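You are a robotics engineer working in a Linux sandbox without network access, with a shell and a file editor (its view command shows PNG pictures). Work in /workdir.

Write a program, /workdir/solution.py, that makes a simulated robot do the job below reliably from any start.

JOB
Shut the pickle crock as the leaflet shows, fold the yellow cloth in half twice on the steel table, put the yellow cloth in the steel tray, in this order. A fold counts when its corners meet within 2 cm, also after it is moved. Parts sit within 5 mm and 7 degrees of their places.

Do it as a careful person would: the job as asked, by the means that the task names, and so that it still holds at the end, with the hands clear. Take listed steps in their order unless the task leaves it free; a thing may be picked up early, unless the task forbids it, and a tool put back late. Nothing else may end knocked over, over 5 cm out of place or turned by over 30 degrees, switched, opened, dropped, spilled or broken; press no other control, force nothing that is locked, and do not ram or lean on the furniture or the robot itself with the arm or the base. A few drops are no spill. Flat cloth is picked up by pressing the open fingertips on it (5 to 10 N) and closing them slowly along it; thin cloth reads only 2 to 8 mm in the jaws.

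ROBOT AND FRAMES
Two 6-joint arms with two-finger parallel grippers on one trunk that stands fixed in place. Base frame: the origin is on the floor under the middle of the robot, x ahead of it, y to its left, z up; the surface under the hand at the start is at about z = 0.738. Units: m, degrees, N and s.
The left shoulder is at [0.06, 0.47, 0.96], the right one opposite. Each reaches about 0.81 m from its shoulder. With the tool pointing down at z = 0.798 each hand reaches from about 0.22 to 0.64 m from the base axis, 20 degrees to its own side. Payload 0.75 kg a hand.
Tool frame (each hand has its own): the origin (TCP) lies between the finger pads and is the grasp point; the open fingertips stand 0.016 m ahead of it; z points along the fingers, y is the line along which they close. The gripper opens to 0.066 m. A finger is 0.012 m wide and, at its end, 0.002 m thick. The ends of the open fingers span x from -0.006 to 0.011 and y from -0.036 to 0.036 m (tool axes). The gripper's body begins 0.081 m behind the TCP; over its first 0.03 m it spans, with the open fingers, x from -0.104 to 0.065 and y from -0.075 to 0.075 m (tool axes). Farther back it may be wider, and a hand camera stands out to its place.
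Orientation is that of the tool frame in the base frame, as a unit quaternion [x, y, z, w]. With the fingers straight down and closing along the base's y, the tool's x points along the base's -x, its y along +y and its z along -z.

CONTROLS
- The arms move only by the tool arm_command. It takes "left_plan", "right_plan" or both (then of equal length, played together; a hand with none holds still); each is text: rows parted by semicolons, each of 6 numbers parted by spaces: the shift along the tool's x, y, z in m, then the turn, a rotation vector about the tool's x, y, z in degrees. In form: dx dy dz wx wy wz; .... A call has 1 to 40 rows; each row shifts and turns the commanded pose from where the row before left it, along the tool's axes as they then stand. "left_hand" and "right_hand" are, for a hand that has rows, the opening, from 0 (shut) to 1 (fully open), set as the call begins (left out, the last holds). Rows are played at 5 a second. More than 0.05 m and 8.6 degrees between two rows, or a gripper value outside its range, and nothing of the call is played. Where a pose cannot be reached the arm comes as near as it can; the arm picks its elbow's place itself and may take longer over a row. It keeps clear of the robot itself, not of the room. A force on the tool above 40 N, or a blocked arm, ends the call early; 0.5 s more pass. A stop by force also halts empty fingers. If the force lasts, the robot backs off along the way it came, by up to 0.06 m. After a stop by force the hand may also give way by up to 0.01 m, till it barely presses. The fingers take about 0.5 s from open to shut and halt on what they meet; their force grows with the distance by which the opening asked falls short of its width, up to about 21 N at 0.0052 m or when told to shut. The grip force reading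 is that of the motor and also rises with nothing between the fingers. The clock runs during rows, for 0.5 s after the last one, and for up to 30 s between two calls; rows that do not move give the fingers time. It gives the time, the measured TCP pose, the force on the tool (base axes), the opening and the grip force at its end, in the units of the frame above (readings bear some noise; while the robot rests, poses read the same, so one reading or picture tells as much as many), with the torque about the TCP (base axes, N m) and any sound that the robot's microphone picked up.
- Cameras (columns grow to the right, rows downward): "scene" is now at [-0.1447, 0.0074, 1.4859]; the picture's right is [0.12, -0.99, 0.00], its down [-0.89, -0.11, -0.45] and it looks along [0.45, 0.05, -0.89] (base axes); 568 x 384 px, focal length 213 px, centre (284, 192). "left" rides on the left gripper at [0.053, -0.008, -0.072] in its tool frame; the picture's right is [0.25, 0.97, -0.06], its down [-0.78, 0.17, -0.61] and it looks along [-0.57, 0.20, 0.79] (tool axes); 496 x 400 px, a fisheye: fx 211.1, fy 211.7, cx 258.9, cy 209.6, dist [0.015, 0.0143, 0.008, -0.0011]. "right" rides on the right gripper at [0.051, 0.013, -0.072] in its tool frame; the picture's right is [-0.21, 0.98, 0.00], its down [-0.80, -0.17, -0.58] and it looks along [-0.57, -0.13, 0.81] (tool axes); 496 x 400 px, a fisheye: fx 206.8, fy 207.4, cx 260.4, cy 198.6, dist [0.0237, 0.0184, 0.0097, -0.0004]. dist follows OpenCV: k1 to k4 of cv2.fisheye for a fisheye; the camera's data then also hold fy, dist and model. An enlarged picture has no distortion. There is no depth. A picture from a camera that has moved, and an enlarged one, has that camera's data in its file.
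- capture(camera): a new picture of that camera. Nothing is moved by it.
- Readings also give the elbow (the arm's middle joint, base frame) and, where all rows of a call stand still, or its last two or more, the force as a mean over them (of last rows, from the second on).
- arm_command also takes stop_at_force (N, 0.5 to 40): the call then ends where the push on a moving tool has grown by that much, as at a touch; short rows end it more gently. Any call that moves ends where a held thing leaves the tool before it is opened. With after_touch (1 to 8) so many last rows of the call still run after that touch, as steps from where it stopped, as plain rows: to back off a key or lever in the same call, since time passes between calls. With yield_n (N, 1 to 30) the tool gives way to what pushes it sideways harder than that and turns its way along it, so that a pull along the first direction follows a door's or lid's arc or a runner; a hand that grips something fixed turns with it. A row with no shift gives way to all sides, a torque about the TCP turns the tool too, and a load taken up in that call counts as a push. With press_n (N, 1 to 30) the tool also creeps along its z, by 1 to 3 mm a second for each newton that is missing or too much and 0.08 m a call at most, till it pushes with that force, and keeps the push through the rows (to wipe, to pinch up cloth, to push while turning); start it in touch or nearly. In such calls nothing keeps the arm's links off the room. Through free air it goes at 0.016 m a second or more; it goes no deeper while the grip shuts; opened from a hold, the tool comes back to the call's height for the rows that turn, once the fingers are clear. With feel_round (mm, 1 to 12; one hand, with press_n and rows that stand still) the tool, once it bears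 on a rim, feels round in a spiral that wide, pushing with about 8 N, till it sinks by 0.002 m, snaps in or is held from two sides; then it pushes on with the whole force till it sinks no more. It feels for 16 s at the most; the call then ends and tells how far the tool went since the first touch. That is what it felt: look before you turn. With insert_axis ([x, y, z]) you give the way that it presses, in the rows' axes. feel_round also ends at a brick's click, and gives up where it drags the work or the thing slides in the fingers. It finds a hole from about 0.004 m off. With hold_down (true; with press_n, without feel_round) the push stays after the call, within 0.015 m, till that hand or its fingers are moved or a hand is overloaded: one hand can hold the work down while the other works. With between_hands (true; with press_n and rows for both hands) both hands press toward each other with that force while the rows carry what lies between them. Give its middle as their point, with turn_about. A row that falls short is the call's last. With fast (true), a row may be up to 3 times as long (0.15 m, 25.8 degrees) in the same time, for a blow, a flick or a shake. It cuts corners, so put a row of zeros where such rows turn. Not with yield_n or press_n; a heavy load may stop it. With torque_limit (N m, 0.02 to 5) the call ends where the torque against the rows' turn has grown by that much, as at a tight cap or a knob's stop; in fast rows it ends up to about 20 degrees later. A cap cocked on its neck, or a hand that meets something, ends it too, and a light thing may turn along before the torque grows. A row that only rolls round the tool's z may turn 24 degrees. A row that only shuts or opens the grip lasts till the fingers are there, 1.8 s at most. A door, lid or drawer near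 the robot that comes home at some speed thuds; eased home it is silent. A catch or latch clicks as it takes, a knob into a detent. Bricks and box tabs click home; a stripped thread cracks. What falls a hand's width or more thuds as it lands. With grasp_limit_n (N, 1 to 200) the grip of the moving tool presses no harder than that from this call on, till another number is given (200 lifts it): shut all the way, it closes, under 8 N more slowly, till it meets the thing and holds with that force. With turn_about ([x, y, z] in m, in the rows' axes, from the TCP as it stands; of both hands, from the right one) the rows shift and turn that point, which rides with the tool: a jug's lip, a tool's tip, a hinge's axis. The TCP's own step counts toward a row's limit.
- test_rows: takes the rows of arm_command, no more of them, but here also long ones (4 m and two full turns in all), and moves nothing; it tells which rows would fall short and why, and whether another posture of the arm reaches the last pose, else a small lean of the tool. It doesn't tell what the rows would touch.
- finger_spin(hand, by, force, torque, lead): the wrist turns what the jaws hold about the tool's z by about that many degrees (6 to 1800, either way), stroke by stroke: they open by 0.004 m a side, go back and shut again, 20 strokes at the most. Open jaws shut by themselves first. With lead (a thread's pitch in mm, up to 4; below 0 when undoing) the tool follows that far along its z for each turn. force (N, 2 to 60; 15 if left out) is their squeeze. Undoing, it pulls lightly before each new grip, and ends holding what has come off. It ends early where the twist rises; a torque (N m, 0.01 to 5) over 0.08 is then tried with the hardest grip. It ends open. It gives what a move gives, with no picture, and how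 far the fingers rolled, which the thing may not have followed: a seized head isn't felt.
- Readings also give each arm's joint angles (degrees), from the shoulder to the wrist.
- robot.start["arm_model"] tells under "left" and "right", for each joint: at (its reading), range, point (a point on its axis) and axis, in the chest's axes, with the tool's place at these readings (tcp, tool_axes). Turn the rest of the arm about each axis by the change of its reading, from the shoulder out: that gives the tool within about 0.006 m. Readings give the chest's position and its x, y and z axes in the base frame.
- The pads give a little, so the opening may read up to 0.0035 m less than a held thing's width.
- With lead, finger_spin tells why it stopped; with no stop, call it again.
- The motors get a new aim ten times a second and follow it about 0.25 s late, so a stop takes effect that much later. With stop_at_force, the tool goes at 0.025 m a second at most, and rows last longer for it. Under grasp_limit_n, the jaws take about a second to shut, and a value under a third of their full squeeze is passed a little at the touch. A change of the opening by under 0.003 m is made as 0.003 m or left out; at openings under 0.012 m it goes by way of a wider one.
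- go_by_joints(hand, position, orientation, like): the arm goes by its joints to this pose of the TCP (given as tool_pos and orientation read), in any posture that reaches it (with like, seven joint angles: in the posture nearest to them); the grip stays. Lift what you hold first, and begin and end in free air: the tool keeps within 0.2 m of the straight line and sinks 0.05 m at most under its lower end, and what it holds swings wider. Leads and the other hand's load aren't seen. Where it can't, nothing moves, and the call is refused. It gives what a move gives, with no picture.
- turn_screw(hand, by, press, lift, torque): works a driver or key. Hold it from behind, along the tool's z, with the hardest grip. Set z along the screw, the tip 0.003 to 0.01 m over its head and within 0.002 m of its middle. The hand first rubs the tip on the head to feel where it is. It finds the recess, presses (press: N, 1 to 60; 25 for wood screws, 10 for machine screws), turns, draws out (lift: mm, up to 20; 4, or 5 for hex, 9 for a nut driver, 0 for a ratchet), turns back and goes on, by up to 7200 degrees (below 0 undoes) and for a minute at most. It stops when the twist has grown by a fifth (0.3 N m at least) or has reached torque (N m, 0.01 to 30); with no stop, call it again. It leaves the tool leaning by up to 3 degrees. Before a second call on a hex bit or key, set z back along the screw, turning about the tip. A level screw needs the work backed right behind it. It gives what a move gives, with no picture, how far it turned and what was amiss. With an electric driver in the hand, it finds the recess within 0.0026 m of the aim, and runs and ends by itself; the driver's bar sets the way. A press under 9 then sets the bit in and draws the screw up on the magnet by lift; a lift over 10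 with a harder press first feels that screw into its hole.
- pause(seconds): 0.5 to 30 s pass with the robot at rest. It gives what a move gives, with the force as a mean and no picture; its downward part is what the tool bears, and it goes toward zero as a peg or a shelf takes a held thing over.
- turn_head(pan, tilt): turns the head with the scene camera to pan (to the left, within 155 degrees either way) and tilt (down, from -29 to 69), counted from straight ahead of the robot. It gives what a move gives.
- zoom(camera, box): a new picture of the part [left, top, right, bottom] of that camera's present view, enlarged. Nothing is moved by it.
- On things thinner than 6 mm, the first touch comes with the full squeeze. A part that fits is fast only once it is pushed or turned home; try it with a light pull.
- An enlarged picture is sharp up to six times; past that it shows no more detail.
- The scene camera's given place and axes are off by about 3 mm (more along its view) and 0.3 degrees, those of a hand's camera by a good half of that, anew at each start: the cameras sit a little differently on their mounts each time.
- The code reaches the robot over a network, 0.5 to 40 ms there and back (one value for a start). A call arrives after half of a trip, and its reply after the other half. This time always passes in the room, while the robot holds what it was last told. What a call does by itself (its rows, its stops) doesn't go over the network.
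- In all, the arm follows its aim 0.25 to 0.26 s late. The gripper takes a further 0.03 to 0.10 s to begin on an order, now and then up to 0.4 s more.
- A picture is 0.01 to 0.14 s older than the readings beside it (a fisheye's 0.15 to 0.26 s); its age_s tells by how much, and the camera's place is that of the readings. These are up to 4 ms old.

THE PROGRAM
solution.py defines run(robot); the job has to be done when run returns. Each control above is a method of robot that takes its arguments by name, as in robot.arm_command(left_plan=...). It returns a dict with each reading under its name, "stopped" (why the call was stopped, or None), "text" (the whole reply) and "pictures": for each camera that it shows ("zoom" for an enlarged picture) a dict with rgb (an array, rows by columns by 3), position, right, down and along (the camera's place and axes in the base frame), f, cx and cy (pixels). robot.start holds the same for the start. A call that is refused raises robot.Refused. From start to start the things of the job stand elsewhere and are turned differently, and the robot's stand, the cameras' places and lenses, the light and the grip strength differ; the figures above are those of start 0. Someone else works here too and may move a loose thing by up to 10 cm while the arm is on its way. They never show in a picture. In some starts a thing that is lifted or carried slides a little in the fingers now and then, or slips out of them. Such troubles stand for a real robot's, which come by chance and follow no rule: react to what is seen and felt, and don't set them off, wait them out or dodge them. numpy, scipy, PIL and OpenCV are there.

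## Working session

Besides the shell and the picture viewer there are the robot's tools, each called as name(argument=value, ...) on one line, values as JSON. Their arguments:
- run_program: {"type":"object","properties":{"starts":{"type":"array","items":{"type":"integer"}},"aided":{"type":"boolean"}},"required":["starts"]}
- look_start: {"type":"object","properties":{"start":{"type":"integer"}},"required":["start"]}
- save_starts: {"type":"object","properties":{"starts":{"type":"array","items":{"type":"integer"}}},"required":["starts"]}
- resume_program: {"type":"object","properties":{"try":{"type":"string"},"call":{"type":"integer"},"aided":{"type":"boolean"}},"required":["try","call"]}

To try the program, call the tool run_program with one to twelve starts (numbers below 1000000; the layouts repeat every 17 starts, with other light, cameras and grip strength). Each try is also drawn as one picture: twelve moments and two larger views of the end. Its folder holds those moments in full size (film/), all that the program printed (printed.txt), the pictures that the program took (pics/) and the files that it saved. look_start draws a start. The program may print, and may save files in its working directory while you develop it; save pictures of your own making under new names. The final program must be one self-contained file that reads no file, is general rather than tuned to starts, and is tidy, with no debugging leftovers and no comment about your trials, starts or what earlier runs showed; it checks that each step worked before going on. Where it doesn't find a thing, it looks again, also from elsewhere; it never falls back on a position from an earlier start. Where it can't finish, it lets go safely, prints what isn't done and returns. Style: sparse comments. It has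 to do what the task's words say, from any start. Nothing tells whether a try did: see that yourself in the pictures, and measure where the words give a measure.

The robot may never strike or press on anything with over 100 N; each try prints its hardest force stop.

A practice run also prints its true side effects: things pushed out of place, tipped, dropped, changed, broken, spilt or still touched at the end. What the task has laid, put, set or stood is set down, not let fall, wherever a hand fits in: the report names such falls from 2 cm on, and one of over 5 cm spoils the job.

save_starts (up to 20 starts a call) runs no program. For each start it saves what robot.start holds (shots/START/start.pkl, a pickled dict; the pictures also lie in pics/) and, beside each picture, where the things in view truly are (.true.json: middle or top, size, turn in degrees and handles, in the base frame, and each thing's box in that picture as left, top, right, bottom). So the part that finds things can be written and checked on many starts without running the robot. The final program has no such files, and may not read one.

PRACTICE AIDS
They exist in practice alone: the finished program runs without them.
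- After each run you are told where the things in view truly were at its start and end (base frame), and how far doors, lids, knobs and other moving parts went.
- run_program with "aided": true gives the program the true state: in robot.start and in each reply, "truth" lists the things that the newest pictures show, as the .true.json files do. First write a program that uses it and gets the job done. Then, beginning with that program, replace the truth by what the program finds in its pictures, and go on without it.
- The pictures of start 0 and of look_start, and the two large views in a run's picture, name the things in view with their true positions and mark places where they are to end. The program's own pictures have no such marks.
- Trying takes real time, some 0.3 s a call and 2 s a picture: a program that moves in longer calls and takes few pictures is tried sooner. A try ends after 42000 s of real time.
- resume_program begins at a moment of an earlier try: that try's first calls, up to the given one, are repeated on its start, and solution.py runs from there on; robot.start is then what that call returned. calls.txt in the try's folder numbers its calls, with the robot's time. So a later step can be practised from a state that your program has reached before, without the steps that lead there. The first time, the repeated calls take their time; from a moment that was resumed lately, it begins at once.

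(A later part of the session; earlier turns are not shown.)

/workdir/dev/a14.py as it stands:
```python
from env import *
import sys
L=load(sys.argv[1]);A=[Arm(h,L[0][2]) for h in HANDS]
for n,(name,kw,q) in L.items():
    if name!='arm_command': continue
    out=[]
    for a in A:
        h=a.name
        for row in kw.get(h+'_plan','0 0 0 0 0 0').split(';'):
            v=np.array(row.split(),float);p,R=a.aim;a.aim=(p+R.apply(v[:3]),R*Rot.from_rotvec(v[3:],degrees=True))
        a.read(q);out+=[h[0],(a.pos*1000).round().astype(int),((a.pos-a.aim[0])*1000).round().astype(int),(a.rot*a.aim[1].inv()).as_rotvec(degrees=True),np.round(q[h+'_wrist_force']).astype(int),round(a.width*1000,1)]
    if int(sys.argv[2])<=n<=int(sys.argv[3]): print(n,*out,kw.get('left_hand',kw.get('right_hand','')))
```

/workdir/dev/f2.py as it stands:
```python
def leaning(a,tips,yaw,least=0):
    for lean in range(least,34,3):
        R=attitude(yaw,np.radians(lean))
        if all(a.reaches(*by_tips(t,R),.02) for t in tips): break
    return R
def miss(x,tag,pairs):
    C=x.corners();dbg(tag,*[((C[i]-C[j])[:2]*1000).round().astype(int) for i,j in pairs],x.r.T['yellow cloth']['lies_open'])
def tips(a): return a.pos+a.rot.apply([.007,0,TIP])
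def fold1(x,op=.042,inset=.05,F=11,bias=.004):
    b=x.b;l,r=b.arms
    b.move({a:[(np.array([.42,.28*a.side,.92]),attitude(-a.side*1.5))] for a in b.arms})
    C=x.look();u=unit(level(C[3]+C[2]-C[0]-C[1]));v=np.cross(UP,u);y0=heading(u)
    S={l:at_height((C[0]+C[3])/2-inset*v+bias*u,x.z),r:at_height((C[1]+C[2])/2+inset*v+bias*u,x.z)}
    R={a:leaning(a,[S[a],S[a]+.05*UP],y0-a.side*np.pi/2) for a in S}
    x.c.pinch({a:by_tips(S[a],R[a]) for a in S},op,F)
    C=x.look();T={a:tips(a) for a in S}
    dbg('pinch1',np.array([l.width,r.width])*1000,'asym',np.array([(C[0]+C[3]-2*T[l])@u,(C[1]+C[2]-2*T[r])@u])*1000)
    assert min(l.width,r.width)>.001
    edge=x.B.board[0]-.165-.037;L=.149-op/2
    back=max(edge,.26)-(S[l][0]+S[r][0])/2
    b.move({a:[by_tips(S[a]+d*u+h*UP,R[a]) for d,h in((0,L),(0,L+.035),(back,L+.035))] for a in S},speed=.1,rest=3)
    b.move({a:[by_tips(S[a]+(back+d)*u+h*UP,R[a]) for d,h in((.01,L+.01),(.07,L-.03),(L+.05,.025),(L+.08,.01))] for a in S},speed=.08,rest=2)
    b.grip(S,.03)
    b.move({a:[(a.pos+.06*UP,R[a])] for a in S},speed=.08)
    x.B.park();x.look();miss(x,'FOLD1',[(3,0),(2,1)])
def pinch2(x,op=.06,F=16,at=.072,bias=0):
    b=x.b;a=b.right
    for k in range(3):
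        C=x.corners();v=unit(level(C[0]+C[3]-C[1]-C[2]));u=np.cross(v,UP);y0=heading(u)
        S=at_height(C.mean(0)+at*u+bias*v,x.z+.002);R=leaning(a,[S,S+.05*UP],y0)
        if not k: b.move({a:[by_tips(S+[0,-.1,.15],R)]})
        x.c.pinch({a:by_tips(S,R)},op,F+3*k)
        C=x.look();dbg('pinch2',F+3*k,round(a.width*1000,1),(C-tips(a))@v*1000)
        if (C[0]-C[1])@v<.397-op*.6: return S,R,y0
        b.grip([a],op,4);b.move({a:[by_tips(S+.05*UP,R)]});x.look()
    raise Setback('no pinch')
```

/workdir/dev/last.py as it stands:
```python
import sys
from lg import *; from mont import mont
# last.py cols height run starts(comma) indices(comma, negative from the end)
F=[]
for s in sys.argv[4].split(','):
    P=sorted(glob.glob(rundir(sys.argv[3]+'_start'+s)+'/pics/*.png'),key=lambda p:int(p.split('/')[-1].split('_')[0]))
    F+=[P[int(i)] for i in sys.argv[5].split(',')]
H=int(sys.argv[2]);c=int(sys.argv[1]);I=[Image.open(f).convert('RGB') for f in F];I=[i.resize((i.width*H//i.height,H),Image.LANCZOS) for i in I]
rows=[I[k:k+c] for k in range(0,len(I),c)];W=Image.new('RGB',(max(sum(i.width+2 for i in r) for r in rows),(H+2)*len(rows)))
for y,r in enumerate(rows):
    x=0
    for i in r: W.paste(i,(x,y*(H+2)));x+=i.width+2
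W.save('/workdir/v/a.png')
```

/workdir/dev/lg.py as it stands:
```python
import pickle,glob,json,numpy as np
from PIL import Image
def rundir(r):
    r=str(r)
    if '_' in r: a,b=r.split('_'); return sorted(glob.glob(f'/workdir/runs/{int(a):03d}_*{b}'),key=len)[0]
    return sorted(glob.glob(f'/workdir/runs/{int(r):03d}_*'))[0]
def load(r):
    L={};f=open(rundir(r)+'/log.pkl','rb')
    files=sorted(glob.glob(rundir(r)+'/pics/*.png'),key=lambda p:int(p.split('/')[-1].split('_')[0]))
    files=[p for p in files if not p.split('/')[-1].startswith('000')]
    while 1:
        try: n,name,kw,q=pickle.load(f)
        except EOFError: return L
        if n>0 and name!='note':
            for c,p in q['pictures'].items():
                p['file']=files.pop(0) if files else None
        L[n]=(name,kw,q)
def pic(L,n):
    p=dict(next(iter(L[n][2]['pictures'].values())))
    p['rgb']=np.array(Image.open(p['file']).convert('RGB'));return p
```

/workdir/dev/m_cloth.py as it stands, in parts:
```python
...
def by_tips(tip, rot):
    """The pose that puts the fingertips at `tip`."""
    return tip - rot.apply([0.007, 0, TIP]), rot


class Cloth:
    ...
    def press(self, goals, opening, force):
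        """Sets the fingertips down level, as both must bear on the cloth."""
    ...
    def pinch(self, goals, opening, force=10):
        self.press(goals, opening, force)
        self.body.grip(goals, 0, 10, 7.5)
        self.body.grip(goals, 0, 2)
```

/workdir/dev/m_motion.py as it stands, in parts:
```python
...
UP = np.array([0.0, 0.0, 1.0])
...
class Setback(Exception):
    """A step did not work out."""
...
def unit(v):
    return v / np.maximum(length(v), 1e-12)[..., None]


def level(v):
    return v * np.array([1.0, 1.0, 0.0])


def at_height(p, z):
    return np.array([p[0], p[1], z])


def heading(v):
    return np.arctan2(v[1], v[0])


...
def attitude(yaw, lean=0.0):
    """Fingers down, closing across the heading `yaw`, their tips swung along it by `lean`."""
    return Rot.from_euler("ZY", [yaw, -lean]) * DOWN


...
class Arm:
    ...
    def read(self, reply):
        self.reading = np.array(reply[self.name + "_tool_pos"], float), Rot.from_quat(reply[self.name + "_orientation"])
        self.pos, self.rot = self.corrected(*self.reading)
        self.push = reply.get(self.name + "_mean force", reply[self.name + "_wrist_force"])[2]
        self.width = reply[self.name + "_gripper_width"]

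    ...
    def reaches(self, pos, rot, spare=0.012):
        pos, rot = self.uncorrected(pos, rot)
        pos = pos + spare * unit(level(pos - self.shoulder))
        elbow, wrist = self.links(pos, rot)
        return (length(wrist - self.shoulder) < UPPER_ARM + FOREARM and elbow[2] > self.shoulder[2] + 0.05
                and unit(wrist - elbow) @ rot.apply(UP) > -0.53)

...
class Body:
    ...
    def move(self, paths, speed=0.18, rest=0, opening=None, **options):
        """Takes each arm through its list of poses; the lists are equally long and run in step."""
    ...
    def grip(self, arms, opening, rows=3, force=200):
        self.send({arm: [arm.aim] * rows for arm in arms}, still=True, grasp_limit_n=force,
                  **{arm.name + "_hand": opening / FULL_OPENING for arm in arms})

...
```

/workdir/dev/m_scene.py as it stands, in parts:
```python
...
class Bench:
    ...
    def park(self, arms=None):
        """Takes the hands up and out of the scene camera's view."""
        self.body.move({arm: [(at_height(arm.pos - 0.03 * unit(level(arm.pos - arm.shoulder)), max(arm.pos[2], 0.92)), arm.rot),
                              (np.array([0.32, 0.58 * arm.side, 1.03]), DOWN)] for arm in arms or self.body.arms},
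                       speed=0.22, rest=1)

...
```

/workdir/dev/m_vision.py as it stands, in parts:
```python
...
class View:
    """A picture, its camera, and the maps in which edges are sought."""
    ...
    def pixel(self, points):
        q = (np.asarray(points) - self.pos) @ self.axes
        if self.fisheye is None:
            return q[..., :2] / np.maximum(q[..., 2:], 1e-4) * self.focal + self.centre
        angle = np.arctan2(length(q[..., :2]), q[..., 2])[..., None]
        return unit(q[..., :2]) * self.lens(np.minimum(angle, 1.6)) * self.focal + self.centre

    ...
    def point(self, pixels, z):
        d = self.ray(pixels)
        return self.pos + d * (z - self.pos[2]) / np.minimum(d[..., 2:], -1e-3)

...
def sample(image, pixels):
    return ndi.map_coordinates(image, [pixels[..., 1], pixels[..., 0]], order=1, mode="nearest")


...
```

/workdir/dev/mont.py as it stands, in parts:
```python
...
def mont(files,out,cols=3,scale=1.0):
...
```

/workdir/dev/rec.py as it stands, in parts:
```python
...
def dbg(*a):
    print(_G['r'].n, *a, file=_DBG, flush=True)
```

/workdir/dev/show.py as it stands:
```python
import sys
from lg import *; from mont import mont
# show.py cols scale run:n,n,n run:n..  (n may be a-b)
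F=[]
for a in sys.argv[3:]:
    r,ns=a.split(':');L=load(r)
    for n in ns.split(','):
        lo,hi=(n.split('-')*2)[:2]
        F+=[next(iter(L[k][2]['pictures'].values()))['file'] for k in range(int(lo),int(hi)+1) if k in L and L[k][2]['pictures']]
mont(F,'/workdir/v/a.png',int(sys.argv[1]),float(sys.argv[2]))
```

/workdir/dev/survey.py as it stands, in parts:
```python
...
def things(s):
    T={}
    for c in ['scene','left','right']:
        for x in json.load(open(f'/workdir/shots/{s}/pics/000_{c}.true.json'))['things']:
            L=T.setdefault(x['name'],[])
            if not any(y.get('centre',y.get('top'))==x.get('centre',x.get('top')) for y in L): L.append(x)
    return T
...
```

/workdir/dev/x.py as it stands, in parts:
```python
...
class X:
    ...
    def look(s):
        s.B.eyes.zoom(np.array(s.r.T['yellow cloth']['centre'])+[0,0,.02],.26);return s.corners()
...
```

View /workdir/v/a.png

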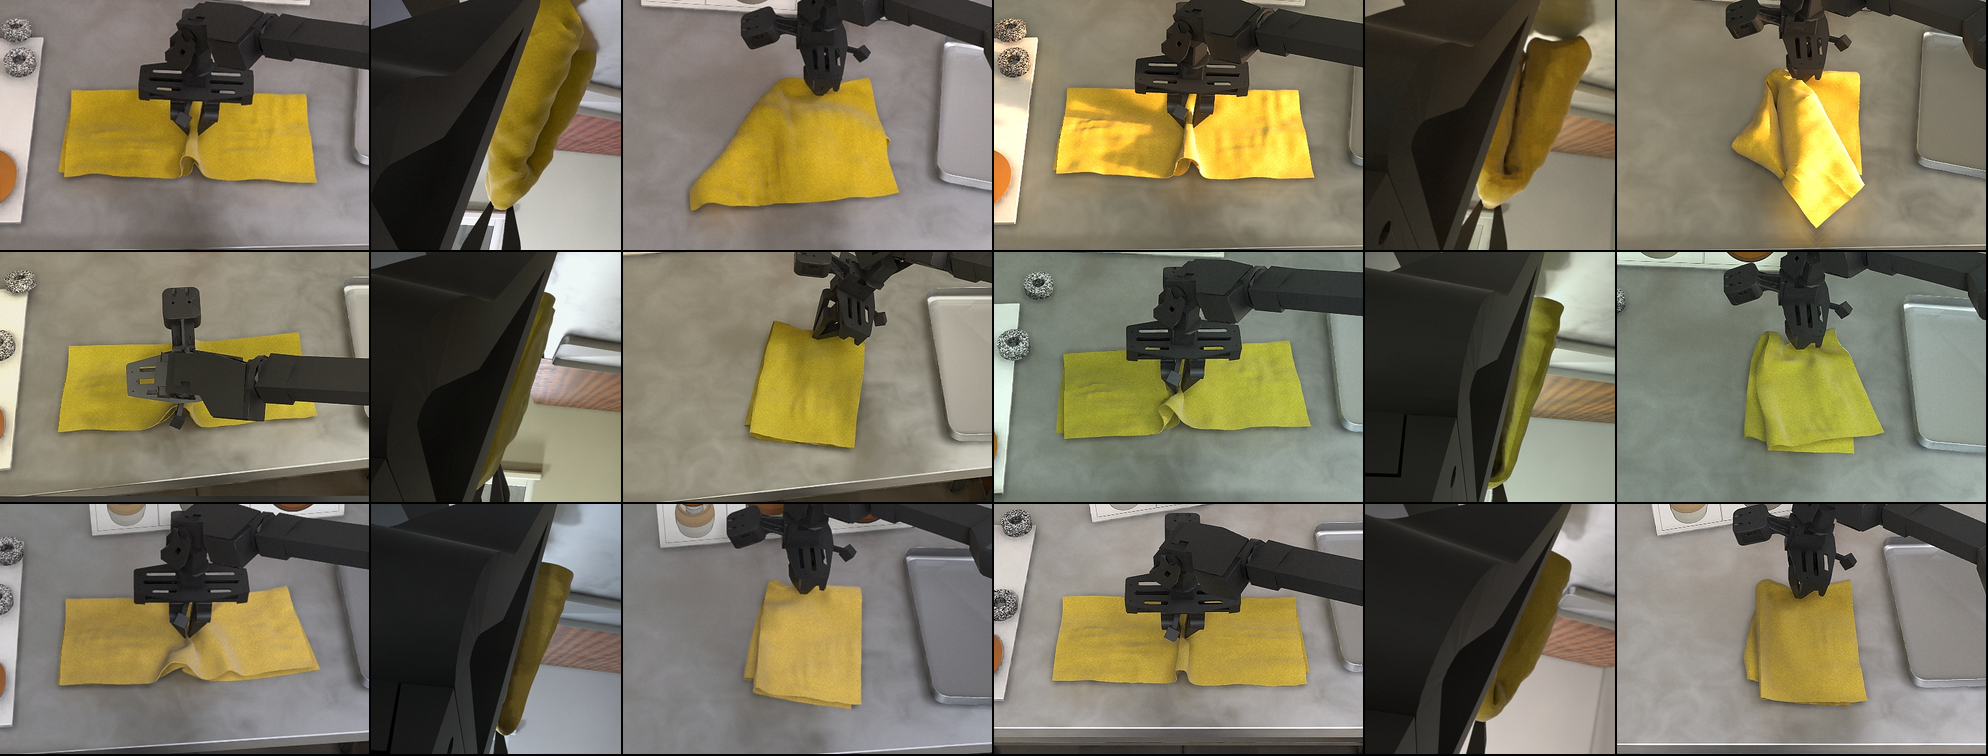

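```bash
cd /workdir/dev
python - <<'E'
s=open('f2.py').read()
s=s[:s.index('def pinch2')]
s=s.replace("def fold1(x,op=.042,inset=.05,F=11,bias=.004):","def fold1(x,op=.042,inset=.05,F=11,bias=.004,x0=None):").replace("back=max(edge,.26)-","back=(x0 or max(edge,.26))-")
s+='''def pinch2(x,a,S,R,op,F):
    b=x.b;v=R.apply([0,1,0])
    for k,d in enumerate((0,.003,-.003,0)):
        x.c.pinch({a:by_tips(S+d*v,R)},op+.003*k,F);W=[a.width]
        while a.width>.0055 and len(W)<3:
            b.grip([a],.025,3);b.grip([a],0,4);W.append(a.width)
        dbg('pinch2',a.name,k,np.array(W)*1000)
        if .002<a.width<.0055: return
        b.grip([a],op,4);b.move({a:[by_tips(S+.04*UP,R)]})
    raise Setback('no pinch')
def strip(x):
    C=x.look();v=unit(level(C[0]+C[3]-C[1]-C[2]));return at_height(C.mean(0),x.z+.002),np.cross(v,UP),v
def fold2_one(x,op,F,at,sp):
    b=x.b;a=b.right;c,u,v=strip(x);S=c+at*u;R=leaning(a,[S,S+.19*UP+.03*v],heading(u));L=.198-op/2
    b.move({a:[by_tips(S+[0,-.1,.15],R)]});pinch2(x,a,S,R,op,F);C=x.look();dbg((C-tips(a))@v*1000)
    b.move({a:[by_tips(S-d*v+h*UP,R) for d,h in((0,.05),(-.03,L-.02),(-.02,L+.015),(.04,L-.03),(L-.01,.03),(L+.02,.014))]},speed=sp,rest=2)
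    b.grip([a],.035);b.move({a:[(a.pos+.06*UP,R)]},speed=.08)
    x.B.park();x.look();miss(x,'FOLD2',[(1,0),(2,0),(3,0)])
def turn(x):
    b=x.b;a=b.right;c,u,v=strip(x);S=c+.074*u;y0=heading(u);edge=x.B.board[0]-.202
    T=np.array([max(edge+.2,.42),-.02,S[2]])
    lean=next(l for l in np.radians(np.arange(0,31,3)) if all(a.reaches(*by_tips(S+(T-S)*k+.05*UP,attitude(y0+(np.pi/2-y0)*k,l)),.02) for k in (0,.5,1)))
    R=attitude(y0,lean);b.move({a:[by_tips(S+[0,-.1,.15],R)]});x.c.press({a:by_tips(S,R)},.064,8)
    lead=a.lead;a.lead=a.aim[0]-a.reading[0];fix=a.aim[1]*a.reading[1].inv()
    for j in range(3):
        b.move({a:[by_tips(S+(T-S)*k,fix*attitude(y0+(np.pi/2-y0)*k,lean)) for k in (j+np.arange(1,5)/4)/3]},speed=.06);c,u,v=strip(x)
        dbg('turn',round(np.degrees(heading(u))),(c+.074*u-T)*1000,a.push,np.degrees(a.rot.apply([0,1,0])[2]).round(1))
    a.lead=lead;b.move({a:[(a.pos+.05*UP,a.rot)]});x.B.park();x.look();miss(x,'TURNED',[(3,0),(2,1)])
def fold2_two(x,op,F):
    b=x.b;l,r=b.arms;c,u,v=strip(x);c=c+.073*u;w=-v;L=.198-op/2;edge=x.B.board[0]-.202
    S={a:c+a.side*.058*u for a in b.arms};R={a:attitude(heading(w)-a.side*np.pi/2,np.radians(29)) for a in S}
    b.move({a:[by_tips(S[a]+a.side*.1*u+.14*UP,R[a]),by_tips(S[a]+a.side*.03*u+.05*UP,R[a])] for a in S})
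    for a in S: pinch2(x,a,S[a],R[a],op,F)
    C=x.look();dbg((C-tips(r))@v*1000)
    back=max(edge,.27)-c[0]
    b.move({a:[by_tips(S[a]+d*w+h*UP,R[a]) for d,h in((0,L),(0,L+.035),(back,L+.035))] for a in S},speed=.1,rest=3)
    b.move({a:[by_tips(S[a]+(back+d)*w+h*UP,R[a]) for d,h in((.01,L+.01),(.07,L-.03),(L+.05,.025),(L+.08,.012))] for a in S},speed=.08,rest=2)
    b.grip(S,.035);b.move({a:[(a.pos+.06*UP+a.side*.02*u,R[a])] for a in S},speed=.08)
    x.B.park();x.look();miss(x,'FOLD2',[(1,0),(2,0),(3,0)])
'''
open('f2.py','w').write(s)
E
cat > t17.py <<'E'
def main(x):
    one={0:(.045,16,.074,.1),13:(.045,16,.082,.1),5:(.045,16,.09,.1),9:(.045,16,.078,.24),7:(.036,16,.082,.24)}
    if x.sid in one: fold1(x,x0=max(x.B.board[0]-.24,.24));fold2_one(x,*one[x.sid])
    else: fold1(x,x0=.24);turn(x);fold2_two(x,.042,14)
E
./mk f2.py t17.py
```

```text
(no output)
```

run_program(starts=[0,13,5,9,7,17,30,22], aided=true)

```text
start 0: the program ran to its end; ended at 103 s after 62 calls; force stops 0; side effects: none; picture: runs/022_start0/film.png
truly, at the start (base frame, m): wooden disc middle [0.398, 0.345, 0.767], turned -89.0 degrees; stone ring middle [0.528, 0.217, 0.755], turned -78.0 degrees; stone ring middle [0.599, 0.233, 0.752], turned -84.0 degrees; crock lid middle [0.32, 0.242, 0.767], turned -89.0 degrees; yellow cloth middle [0.428, -0.04, 0.739], its own corners [[0.29, 0.163, 0.739], [0.27, -0.233, 0.743], [0.568, -0.244, 0.739], [0.584, 0.153, 0.739]], 100% lying open; steel table top [0.585, -0.041, 0.738], turned -89.0 degrees; cloth tray top [0.464, -0.397, 0.742], turned -103.0 degrees; crock work board middle [0.423, 0.291, 0.742], turned -89.0 degrees; pickle crock middle [0.525, 0.335, 0.796], turned -89.0 degrees
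truly, at the end (base frame, m): wooden disc middle [0.398, 0.345, 0.767], turned -89.0 degrees; stone ring middle [0.528, 0.217, 0.755], turned -78.0 degrees; stone ring middle [0.599, 0.233, 0.752], turned -84.0 degrees; crock lid middle [0.32, 0.242, 0.767], turned -89.0 degrees; yellow cloth middle [0.374, -0.142, 0.752], its own corners [[0.209, -0.107, 0.739], [0.306, -0.1, 0.739], [0.449, -0.144, 0.739], [0.456, 0.014, 0.745]], 41% lying open; steel table top [0.585, -0.041, 0.738], turned -89.0 degrees; cloth tray top [0.464, -0.397, 0.742], turned -103.0 degrees; steel tray middle [0.464, -0.397, 0.749], turned -103.0 degrees; pickle crock middle [0.525, 0.335, 0.796], turned -89.0 degrees; crock work board middle [0.423, 0.291, 0.742], turned -89.0 degrees

start 13: the program ran to its end; ended at 97 s after 60 calls; force stops 0; side effects: none; picture: runs/022_start13/film.png
truly, at the start (base frame, m): wooden disc middle [0.327, 0.364, 0.776], turned 174.0 degrees; stone ring middle [0.47, 0.175, 0.764], turned 171.0 degrees; stone ring middle [0.6, 0.15, 0.756], turned -88.0 degrees; crock lid middle [0.292, 0.224, 0.776], turned -88.0 degrees; yellow cloth middle [0.404, -0.069, 0.748], its own corners [[0.25, 0.122, 0.748], [0.263, -0.275, 0.752], [0.561, -0.261, 0.748], [0.544, 0.136, 0.748]], 100% lying open; steel table top [0.562, -0.053, 0.747], turned -88.0 degrees; cloth tray top [0.453, -0.405, 0.751], turned -96.0 degrees; crock work board middle [0.394, 0.275, 0.751], turned -88.0 degrees; pickle crock middle [0.495, 0.321, 0.805], turned -88.0 degrees
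truly, at the end (base frame, m): wooden disc middle [0.327, 0.364, 0.776], turned 174.0 degrees; stone ring middle [0.47, 0.175, 0.764], turned 171.0 degrees; stone ring middle [0.6, 0.15, 0.756], turned -88.0 degrees; crock lid middle [0.292, 0.224, 0.776], turned -88.0 degrees; yellow cloth middle [0.383, -0.184, 0.752], its own corners [[0.307, -0.087, 0.749], [0.315, -0.151, 0.75], [0.32, -0.15, 0.748], [0.31, -0.084, 0.748]], 26% lying open; steel table top [0.562, -0.053, 0.747], turned -88.0 degrees; cloth tray top [0.453, -0.405, 0.751], turned -96.0 degrees; steel tray middle [0.453, -0.405, 0.758], turned -96.0 degrees; pickle crock middle [0.495, 0.321, 0.805], turned -88.0 degrees; crock work board middle [0.394, 0.275, 0.751], turned -88.0 degrees

start 5: the program ran to its end; ended at 99 s after 62 calls; force stops 0; side effects: none; picture: runs/022_start5/film.png
truly, at the start (base frame, m): wooden disc middle [0.353, 0.369, 0.775], turned -75.0 degrees; stone ring middle [0.469, 0.216, 0.763], turned -86.0 degrees; stone ring middle [0.568, 0.213, 0.763], turned -21.0 degrees; crock lid middle [0.326, 0.231, 0.775], turned -86.0 degrees; yellow cloth middle [0.465, -0.062, 0.747], its own corners [[0.312, 0.13, 0.747], [0.324, -0.267, 0.751], [0.622, -0.254, 0.747], [0.606, 0.143, 0.748]], 100% lying open; steel table top [0.605, -0.038, 0.746], turned -86.0 degrees; cloth tray top [0.458, -0.4, 0.75], turned -92.0 degrees; crock work board middle [0.426, 0.285, 0.75], turned -86.0 degrees; pickle crock middle [0.526, 0.334, 0.804], turned -86.0 degrees; pickle crock leaflet middle [0.733, -0.114, 0.879], turned -83.0 degrees
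truly, at the end (base frame, m): wooden disc middle [0.353, 0.369, 0.775], turned -75.0 degrees; stone ring middle [0.469, 0.216, 0.763], turned -86.0 degrees; stone ring middle [0.568, 0.213, 0.763], turned -21.0 degrees; crock lid middle [0.326, 0.231, 0.775], turned -86.0 degrees; yellow cloth middle [0.409, -0.179, 0.754], its own corners [[0.354, -0.073, 0.756], [0.366, -0.123, 0.747], [0.371, -0.114, 0.747], [0.362, -0.073, 0.754]], 26% lying open; steel table top [0.605, -0.038, 0.746], turned -86.0 degrees; cloth tray top [0.458, -0.4, 0.75], turned -92.0 degrees; steel tray middle [0.458, -0.4, 0.757], turned -92.0 degrees; pickle crock middle [0.526, 0.334, 0.804], turned -86.0 degrees; crock work board middle [0.426, 0.285, 0.75], turned -86.0 degrees

start 9: the program ran to its end; ended at 93 s after 60 calls; force stops 0; side effects: none; picture: runs/022_start9/film.png
truly, at the start (base frame, m): wooden disc middle [0.426, 0.297, 0.767], turned -110.0 degrees; stone ring middle [0.441, 0.129, 0.755], turned -9.0 degrees; stone ring middle [0.627, 0.124, 0.751], turned 57.0 degrees; crock lid middle [0.338, 0.17, 0.767], turned -95.0 degrees; yellow cloth middle [0.425, -0.126, 0.739], its own corners [[0.296, 0.083, 0.739], [0.258, -0.312, 0.743], [0.555, -0.337, 0.739], [0.59, 0.059, 0.74]], 100% lying open; steel table top [0.569, -0.141, 0.738], turned -95.0 degrees; cloth tray top [0.423, -0.456, 0.742], turned -94.0 degrees; crock work board middle [0.446, 0.207, 0.742], turned -95.0 degrees; pickle crock middle [0.552, 0.239, 0.796], turned -95.0 degrees; steel tray middle [0.423, -0.456, 0.749], turned -94.0 degrees; pickle crock leaflet middle [0.761, -0.095, 0.871], turned -95.0 degrees
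truly, at the end (base frame, m): wooden disc middle [0.426, 0.297, 0.767], turned -110.0 degrees; stone ring middle [0.441, 0.129, 0.755], turned -9.0 degrees; stone ring middle [0.627, 0.124, 0.751], turned 57.0 degrees; crock lid middle [0.338, 0.17, 0.767], turned -95.0 degrees; yellow cloth middle [0.374, -0.223, 0.747], its own corners [[0.323, -0.117, 0.739], [0.314, -0.217, 0.74], [0.324, -0.261, 0.739], [0.383, -0.079, 0.739]], 28% lying open; steel table top [0.569, -0.141, 0.738], turned -95.0 degrees; cloth tray top [0.423, -0.456, 0.742], turned -94.0 degrees; steel tray middle [0.423, -0.456, 0.749], turned -94.0 degrees

start 7: the program ran to its end; ended at 98 s after 62 calls; force stops 0; side effects: none; picture: runs/022_start7/film.png
truly, at the start (base frame, m): wooden disc middle [0.34, 0.374, 0.763], turned -16.0 degrees; stone ring middle [0.484, 0.213, 0.751], turned -84.0 degrees; stone ring middle [0.572, 0.192, 0.751], turned -179.0 degrees; crock lid middle [0.357, 0.229, 0.763], turned -85.0 degrees; yellow cloth middle [0.496, -0.047, 0.736], its own corners [[0.332, 0.136, 0.736], [0.366, -0.259, 0.739], [0.663, -0.231, 0.736], [0.626, 0.165, 0.736]], 100% lying open; steel table top [0.641, -0.035, 0.735], turned -85.0 degrees; cloth tray top [0.502, -0.391, 0.739], turned -77.0 degrees; crock work board middle [0.456, 0.285, 0.739], turned -85.0 degrees; pickle crock middle [0.555, 0.336, 0.792], turned -85.0 degrees
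truly, at the end (base frame, m): wooden disc middle [0.34, 0.374, 0.763], turned -16.0 degrees; stone ring middle [0.484, 0.213, 0.751], turned -84.0 degrees; stone ring middle [0.572, 0.192, 0.751], turned -179.0 degrees; crock lid middle [0.357, 0.229, 0.763], turned -85.0 degrees; yellow cloth middle [0.396, -0.165, 0.74], its own corners [[0.34, -0.061, 0.737], [0.315, -0.144, 0.738], [0.317, -0.144, 0.736], [0.34, -0.062, 0.736]], 26% lying open; steel table top [0.641, -0.035, 0.735], turned -85.0 degrees; cloth tray top [0.502, -0.391, 0.739], turned -77.0 degrees; steel tray middle [0.502, -0.391, 0.746], turned -77.0 degrees; pickle crock middle [0.555, 0.336, 0.792], turned -85.0 degrees; crock work board middle [0.456, 0.285, 0.739], turned -85.0 degrees

start 17: the program ran to its end; ended at 95 s after 63 calls; force stops 0; side effects: none; picture: runs/022_start17/film.png
truly, at the start (base frame, m): wooden disc middle [0.398, 0.345, 0.767], turned -89.0 degrees; stone ring middle [0.528, 0.217, 0.755], turned -78.0 degrees; stone ring middle [0.599, 0.233, 0.752], turned -84.0 degrees; crock lid middle [0.32, 0.242, 0.767], turned -89.0 degrees; yellow cloth middle [0.428, -0.04, 0.739], its own corners [[0.29, 0.163, 0.739], [0.27, -0.233, 0.743], [0.568, -0.244, 0.739], [0.584, 0.153, 0.739]], 100% lying open; steel table top [0.585, -0.041, 0.738], turned -89.0 degrees; cloth tray top [0.464, -0.397, 0.742], turned -103.0 degrees; crock work board middle [0.423, 0.291, 0.742], turned -89.0 degrees; pickle crock middle [0.525, 0.335, 0.796], turned -89.0 degrees; steel tray middle [0.464, -0.397, 0.749], turned -103.0 degrees
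truly, at the end (base frame, m): wooden disc middle [0.398, 0.345, 0.767], turned -89.0 degrees; stone ring middle [0.528, 0.217, 0.755], turned -78.0 degrees; stone ring middle [0.599, 0.233, 0.752], turned -84.0 degrees; crock lid middle [0.32, 0.242, 0.767], turned -89.0 degrees; yellow cloth middle [0.404, -0.024, 0.741], its own corners [[0.219, 0.073, 0.74], [0.492, -0.214, 0.746], [0.495, -0.212, 0.739], [0.221, 0.078, 0.739]], 51% lying open; steel table top [0.585, -0.041, 0.738], turned -89.0 degrees; pickle crock middle [0.525, 0.335, 0.796], turned -89.0 degrees; crock work board middle [0.423, 0.291, 0.742], turned -89.0 degrees; pickle crock leaflet middle [0.78, -0.05, 0.871], turned -95.0 degrees; steel tray middle [0.464, -0.397, 0.749], turned -103.0 degrees

start 30: the program ran to its end; ended at 150 s after 90 calls; force stops 0; side effects: drying cloth is still touched; picture: runs/022_start30/film.png
truly, at the start (base frame, m): wooden disc middle [0.327, 0.364, 0.776], turned 174.0 degrees; stone ring middle [0.47, 0.175, 0.764], turned 171.0 degrees; stone ring middle [0.6, 0.15, 0.756], turned -88.0 degrees; crock lid middle [0.292, 0.224, 0.776], turned -88.0 degrees; yellow cloth middle [0.404, -0.069, 0.748], its own corners [[0.25, 0.122, 0.748], [0.263, -0.275, 0.752], [0.561, -0.261, 0.748], [0.544, 0.136, 0.748]], 100% lying open; steel table top [0.562, -0.053, 0.747], turned -88.0 degrees; cloth tray top [0.453, -0.405, 0.751], turned -96.0 degrees; pickle crock middle [0.495, 0.322, 0.805], turned -88.0 degrees; crock work board middle [0.394, 0.275, 0.751], turned -88.0 degrees; steel tray middle [0.453, -0.405, 0.758], turned -96.0 degrees
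truly, at the end (base frame, m): wooden disc middle [0.327, 0.364, 0.776], turned 174.0 degrees; stone ring middle [0.47, 0.175, 0.764], turned 171.0 degrees; stone ring middle [0.6, 0.15, 0.756], turned -88.0 degrees; crock lid middle [0.292, 0.224, 0.776], turned -88.0 degrees; yellow cloth middle [0.442, -0.035, 0.754], its own corners [[0.347, -0.114, 0.748], [0.356, -0.098, 0.748], [0.335, -0.084, 0.748], [0.354, -0.101, 0.749]], 25% lying open; steel table top [0.562, -0.053, 0.747], turned -88.0 degrees; cloth tray top [0.453, -0.405, 0.751], turned -96.0 degrees; pickle crock leaflet middle [0.779, 0.045, 0.88], turned -93.0 degrees; crock work board middle [0.394, 0.275, 0.751], turned -88.0 degrees; pickle crock middle [0.495, 0.322, 0.805], turned -88.0 degrees; steel tray middle [0.453, -0.405, 0.758], turned -96.0 degrees

start 22: the program ran to its end; ended at 161 s after 94 calls; force stops 0; side effects: drying cloth is still touched; picture: runs/022_start22/film.png
truly, at the start (base frame, m): wooden disc middle [0.353, 0.369, 0.775], turned -75.0 degrees; stone ring middle [0.469, 0.216, 0.763], turned -86.0 degrees; stone ring middle [0.568, 0.213, 0.763], turned -21.0 degrees; crock lid middle [0.326, 0.231, 0.775], turned -86.0 degrees; yellow cloth middle [0.465, -0.062, 0.747], its own corners [[0.312, 0.13, 0.747], [0.324, -0.267, 0.751], [0.622, -0.254, 0.747], [0.606, 0.143, 0.748]], 100% lying open; steel table top [0.605, -0.038, 0.746], turned -86.0 degrees; cloth tray top [0.458, -0.4, 0.75], turned -92.0 degrees; crock work board middle [0.426, 0.285, 0.75], turned -86.0 degrees; pickle crock middle [0.526, 0.334, 0.804], turned -86.0 degrees
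truly, at the end (base frame, m): wooden disc middle [0.353, 0.369, 0.775], turned -75.0 degrees; stone ring middle [0.469, 0.216, 0.763], turned -86.0 degrees; stone ring middle [0.568, 0.213, 0.763], turned -21.0 degrees; crock lid middle [0.326, 0.231, 0.775], turned -86.0 degrees; yellow cloth middle [0.389, -0.022, 0.758], its own corners [[0.341, -0.046, 0.749], [0.318, -0.018, 0.749], [0.303, -0.042, 0.747], [0.331, -0.047, 0.753]], 25% lying open; steel table top [0.605, -0.038, 0.746], turned -86.0 degrees; cloth tray top [0.458, -0.4, 0.75], turned -92.0 degrees; pickle crock leaflet middle [0.733, -0.114, 0.879], turned -83.0 degrees; crock work board middle [0.426, 0.285, 0.75], turned -86.0 degrees; steel tray middle [0.458, -0.4, 0.757], turned -92.0 degrees; pickle crock middle [0.526, 0.334, 0.804], turned -86.0 degrees
```

```bash
cd /workdir/dev; ./dd 22 0 13 5 9 7 17 30 22 | tr -s ' ' | grep -v -E '\^\^|File|self.send|raise'; python last.py 6 190 22 0,13,5,9,7,17,30,22 -3,-2,-1
```

```text
== 0
37 pinch1 [2.4 2.2] asym [-7.1 -7.9]
43 FOLD1 [9 4] [6 2] 0.51
56 pinch2 right 0 [6.5 2.4]
57 [ 151.3 -180.5 -197.2 185. ]
62 FOLD2 [97 7] [240 -37] [247 121] 0.41
== 13
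35 pinch1 [3.1 5.3] asym [-6.2 -6.7]
41 FOLD1 [3 2] [4 0] 0.52
54 pinch2 right 0 [4.9]
55 [ 181.2 -180.9 -181. 184.1]
60 FOLD2 [ 8 -64] [ 13 -63] [3 3] 0.26
== 5
36 pinch1 [5.3 4.2] asym [-1.8 -1. ]
42 FOLD1 [2 0] [ 8 -1] 0.51
56 pinch2 right 0 [3.4]
57 [ 183.7 -183.5 -184.7 183.7]
62 FOLD2 [ 12 -50] [ 17 -41] [8 0] 0.26
== 9
36 pinch1 [2.4 2.1] asym [-7.8 -8.3]
42 FOLD1 [5 2] [ 4 -1] 0.51
54 pinch2 right 0 [2.4]
55 [ 183.5 -182.3 -187.1 188.9]
60 FOLD2 [ -9 -100] [ 1 -144] [60 38] 0.28
== 7
38 pinch1 [2. 2.4] asym [ -6.1 -11. ]
44 FOLD1 [1 1] [3 1] 0.52
56 pinch2 right 0 [3.2]
57 [ 183.3 -179.4 -179.5 185.2]
62 FOLD2 [-25 -83] [-23 -83] [ 0 -1] 0.26
== 17
35 pinch1 [2.1 2.1] asym [-2.1 0. ]
41 FOLD1 [4 2] [6 0] 0.51
54 turn 15 [-22.3 -16.1 0. ] 10.1 -0.2
56 turn 19 [-20.8 -12.1 0. ] 9.2 -0.0
58 turn 42 [-7.7 -0.2 0. ] 8.7 0.3
61 TURNED [2 5] [3 2] 0.51
63 STOP ['left hand out of reach, approached as far as the arm can: row 18 (row 18: the arm is stretched; short by 0.026 m and 6.0 degrees)']
<run_path>.Setback: a pose is out of reach

== 30
35 pinch1 [2.5 1.9] asym [-28.6 -1.3]
41 FOLD1 [26 6] [1 4] 0.51
57 turn 23 [-16.3 -27.5 0. ] 11.2 -0.1
59 turn 51 [-8.8 -9.4 0. ] 10.5 -0.0
61 turn 82 [-4.2 5.5 0. ] 11.5 0.1
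64 TURNED [-2 26] [-4 2] 0.51
78 pinch2 left 0 [3.]
87 pinch2 right 0 [3.2]
88 [ 162.9 -172.5 -183.9 175. ]
90 STOP ['left hand out of reach, approached as far as the arm can: row 23 (row 23: joint 2 at its end (1 is at the shoulder); short by 0.007 m and 0.0 degrees)']
<run_path>.Setback: a pose is out of reach

== 22
37 pinch1 [2.3 2.3] asym [ -9.1 -10. ]
43 FOLD1 [-26 -1] [-28 -4] 0.55
55 turn 10 [-44.9 -27.8 0. ] 8.3 -0.1
57 turn 34 [-43.7 2.9 0. ] 7.1 0.3
59 turn 61 [-40.5 29.3 0. ] 6.2 0.7
62 TURNED [ -2 -14] [-12 -26] 0.48
76 pinch2 left 0 [8.4 4.6]
91 pinch2 right 0 [6.8 6.5 2.3]
92 [ 166.5 -178.7 -182.1 153.6]
94 STOP ['left hand out of reach, approached as far as the arm can: row 19 (row 19: joint 2 at its end (1 is at the shoulder); short by 0.01 m and 0.0 degrees)']
<run_path>.Setback: a pose is out of reach
```

View /workdir/v/a.png

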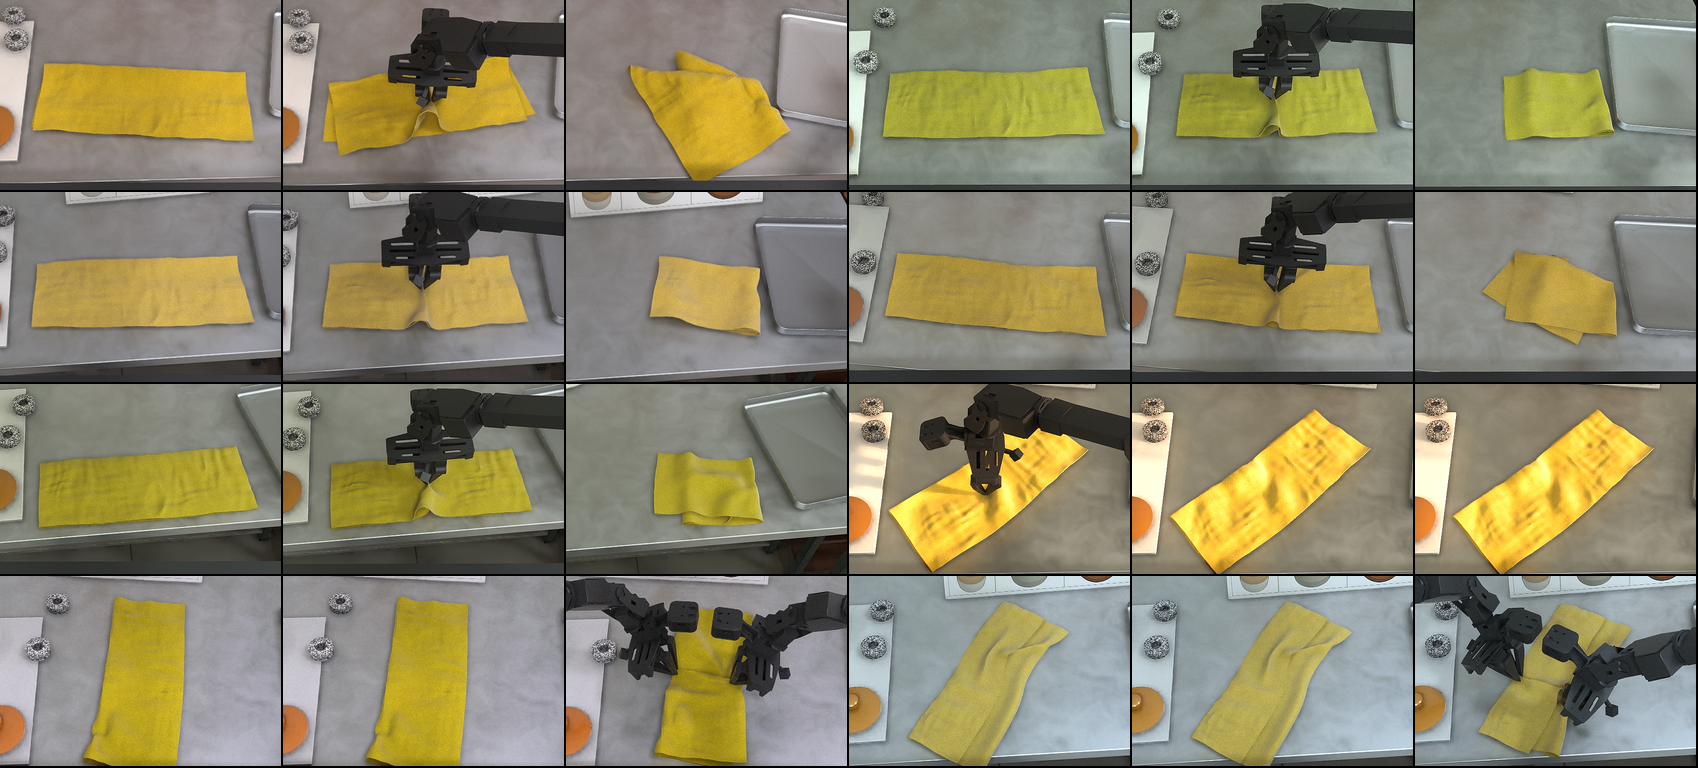

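```bash
cd /workdir/dev; python a14.py 22_start22 35 41 | cut -c1-170; ls ../runs/022_start22 ../runs/022_start22/film; grep -n "" ../runs/022_start22/calls.txt | sed -n 37,42p | cut -c1-150; python -c "
from lg import *
L=load('22_start22');print(L[38][2]['text'][:700]);print(L[39][2]['text'][:300])"; python show.py 2 1 22_start22:37,43
```

```text
35 l [418  74 764] [10 -8 17] [-1.6 -1.5  0.2] [ 2  0 14] 2.3 r [ 426 -202  764] [ 5  7 13] [ 1.5 -1.1 -0.1] [-2 -1 11] 2.3 0.0
36 l [418  74 764] [10 -8 17] [-1.8 -1.5  0.2] [ 3 -1 16] 2.3 r [ 426 -202  764] [ 5  7 13] [ 1.5 -1.1 -0.1] [-3 -1 12] 2.3 0.0
38 l [229  68 916] [ 3 -1 -6] [ 0.7 -0.  -0.2] [ 2 -4  0] 2.3 r [ 239 -214  926] [3 2 0] [ 0.3  0.2 -0.2] [2 4 0] 2.3 
39 l [432  74 770] [-3 -2  0] [0.4 0.2 0.2] [-4  3  2] 2.3 r [ 439 -203  775] [-5  3  2] [ 0.4  0.5 -0. ] [-4 -3  1] 1.9 
40 l [433  73 770] [-1 -4  0] [-0.2 -0.1 -0.1] [ 0 -1  1] 30.0 r [ 438 -203  775] [-6  3  2] [ 0.4  0.7 -0.2] [0 0 0] 30.0 0.45454545454545453
41 l [429  78 810] [ -3   2 -16] [ 1.3  1.3 -0.1] [ 1  0 -2] 30.0 r [ 432 -207  821] [ -5  -2 -10] [-0.4  1.7 -0.1] [ 0  0 -3] 30.0 
../runs/022_start22:
calls.txt
dbg.txt
film
film.png
log.pkl
pics
printed.txt
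solution.py

../runs/022_start22/film:
00_0s.png
01_6s.png
02_25s.png
03_37s.png
04_51s.png
05_63s.png
06_82s.png
07_97s.png
08_110s.png
09_122s.png
10_148s.png
11_161s.png
37:37 46.2 s zoom
38:38 51.4 s arm_command
39:39 56.1 s arm_command
40:40 57.9 s arm_command
41:41 59.2 s arm_command
42:42 63.0 s arm_command
clock: 51.4
left_tool_pos: [0.2287, 0.0676, 0.916]
left_orientation: [0.662, 0.749, -0.014, -0.007]
left_wrist_force: [2.5, -4.2, 0.2]
left_mean force: [2.47, -4.79, -0.53]
left_ft_torque: [0.01, 0.05, -0.04]
left_gripper_width: 0.0023
left_grip_force: 20.9
left_joint angles: [66.4, 19.5, 0.0, 91.4, 2.0, 69.2, -17.3]
left_elbow: [0.1232, 0.3271, 1.223]
right_tool_pos: [0.2388, -0.2137, 0.9257]
right_orientation: [0.712, -0.703, -0.005, 0.003]
right_wrist_force: [2.1, 4.1, 0.1]
right_mean force: [2.81, 3.35, -0.24]
right_ft_torque: [-0.03, 0.03, 0.02]
right_gripper_width: 0.0023
right_grip_force: 21.3
right_joint angles: [54.7, -2.5, 0.0, 119.6, 0.7, 63.2, -36.3]
right_elbow: [0.0871, -0.4317
clock: 56.1
left_tool_pos: [0.4318, 0.0744, 0.7699]
left_orientation: [0.659, 0.752, -0.017, -0.001]
left_wrist_force: [-3.7, 2.8, 2.2]
left_mean force: [-4.17, 3.45, 1.29]
left_ft_torque: [-0.01, -0.05, 0.04]
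left_gripper_width: 0.0023
left_grip_force: 20.3
left_joint angles: [46.1, 51.7, 0.0, 63.9
```

View /workdir/v/a.png

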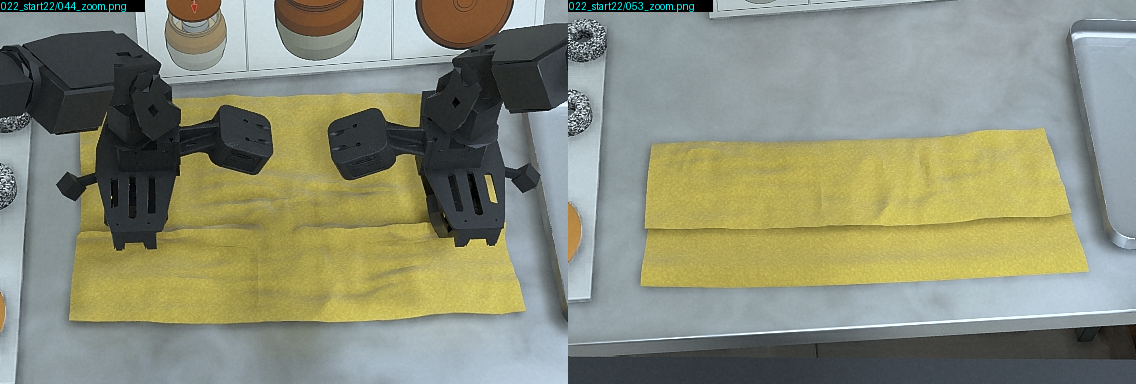

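```bash
cd /workdir/dev; python -c "
from env import *
L=load('22_start22')
for n in (37,43): print([t for t in L[n][2]['truth'] if t['name']=='yellow cloth'])
V=View(pic(L,43));print(V.point(np.array([[75,285],[78,229],[84,143]]),.75)*1000)
mont(['/workdir/runs/022_start22/film/04_51s.png','/workdir/runs/022_start22/film/05_63s.png'],'/workdir/v/a.png',2,1)"
```

```text
[{'name': 'yellow cloth', 'centre': [0.462, -0.061, 0.748], 'corners': [[0.342, -0.262, 0.749], [0.604, -0.256, 0.747], [0.592, 0.143, 0.747], [0.33, 0.13, 0.747]], 'top_z': 0.762, 'own_corners': [[0.33, 0.13, 0.747], [0.342, -0.262, 0.749], [0.604, -0.256, 0.747], [0.592, 0.143, 0.747]], 'lies_open': 0.91}]
[{'name': 'yellow cloth', 'centre': [0.372, -0.067, 0.748], 'corners': [[0.284, 0.127, 0.748], [0.302, -0.271, 0.747], [0.462, -0.255, 0.751], [0.442, 0.13, 0.748]], 'top_z': 0.755, 'own_corners': [[0.34, 0.128, 0.749], [0.359, -0.264, 0.75], [0.331, -0.268, 0.747], [0.314, 0.127, 0.747]], 'lies_open': 0.55}]
[[290.3 124.  750. ]
 [348.7 126.5 750. ]
 [448.6 129.4 750. ]]
```

View /workdir/v/a.png

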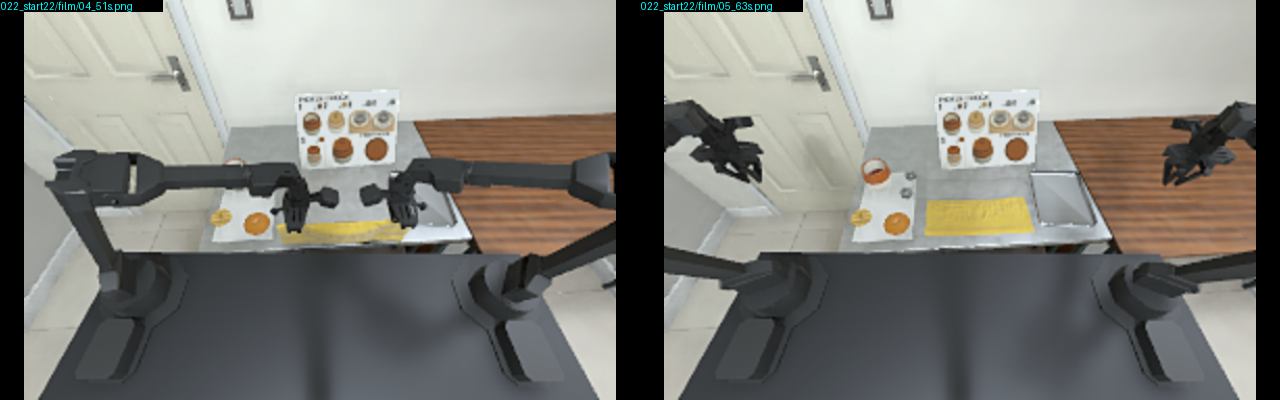

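```bash
cd /workdir/dev; python - <<'E'
from env import *
import glob
for s in range(17):
    for k in range(s,77,17):
        T=things(k)
        if 'pickle crock leaflet' in T: break
    f=T.get('pickle crock leaflet',[None])[0];t=things(s)['steel table'][0]
    edge=t['top'][0]-.356
    if f: print(s,'edge',round(edge,3),'leaflet',f['centre'][:2],f['size'],f['yaw'],'foot-edge',round(f['centre'][0]-.07-edge,3))
    else: print(s,'edge',round(edge,3))
for s in (1,2,6,9,10,12,13,14,16,17,21,22):
    L=load(f'10_start{s}');V=View(pic(L,3));xs=np.arange(.1,.4,.002);d=sample(V.light,V.pixel(np.c_[xs,0*xs,0*xs+.74]));print(s,V.pos*1000,round(xs[np.diff(d).argmax()],3),end=' | ')
E
```

```text
0 edge 0.229
1 edge 0.244
2 edge 0.214 leaflet [0.706, -0.128] [0.42, 0.193, 0.265] -88.0 foot-edge 0.422
3 edge 0.281
4 edge 0.308
5 edge 0.249 leaflet [0.733, -0.114] [0.42, 0.193, 0.265] -83.0 foot-edge 0.414
6 edge 0.299
7 edge 0.285
8 edge 0.282
9 edge 0.213 leaflet [0.761, -0.095] [0.42, 0.193, 0.265] -95.0 foot-edge 0.478
10 edge 0.247
11 edge 0.251
12 edge 0.254
13 edge 0.206
14 edge 0.202 leaflet [0.743, -0.065] [0.42, 0.193, 0.265] -84.0 foot-edge 0.471
15 edge 0.216 leaflet [0.732, -0.032] [0.42, 0.193, 0.265] -85.0 foot-edge 0.446
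16 edge 0.315
1 [-131.9   -0.  1499.5] 0.244 | 2 [-131.8    0.1 1499.6] 0.218 | 6 [-131.8    0.  1499.6] 0.282 | 9 [-131.8    0.1 1499.6] 0.22 | 10 [-131.9   -0.  1499.6] 0.258 | 12 [-132.     0.1 1499.4] 0.244 | 13 [-132.    -0.1 1499.4] 0.216 | 14 [-131.9    0.  1499.5] 0.206 | 16 [-131.8   -0.1 1499.6] 0.312 | 17 [-131.8    0.  1499.6] 0.226 | 21 [-131.8   -0.  1499.7] 0.3 | 22 [-131.9    0.  1499.6] 0.248 | 
```

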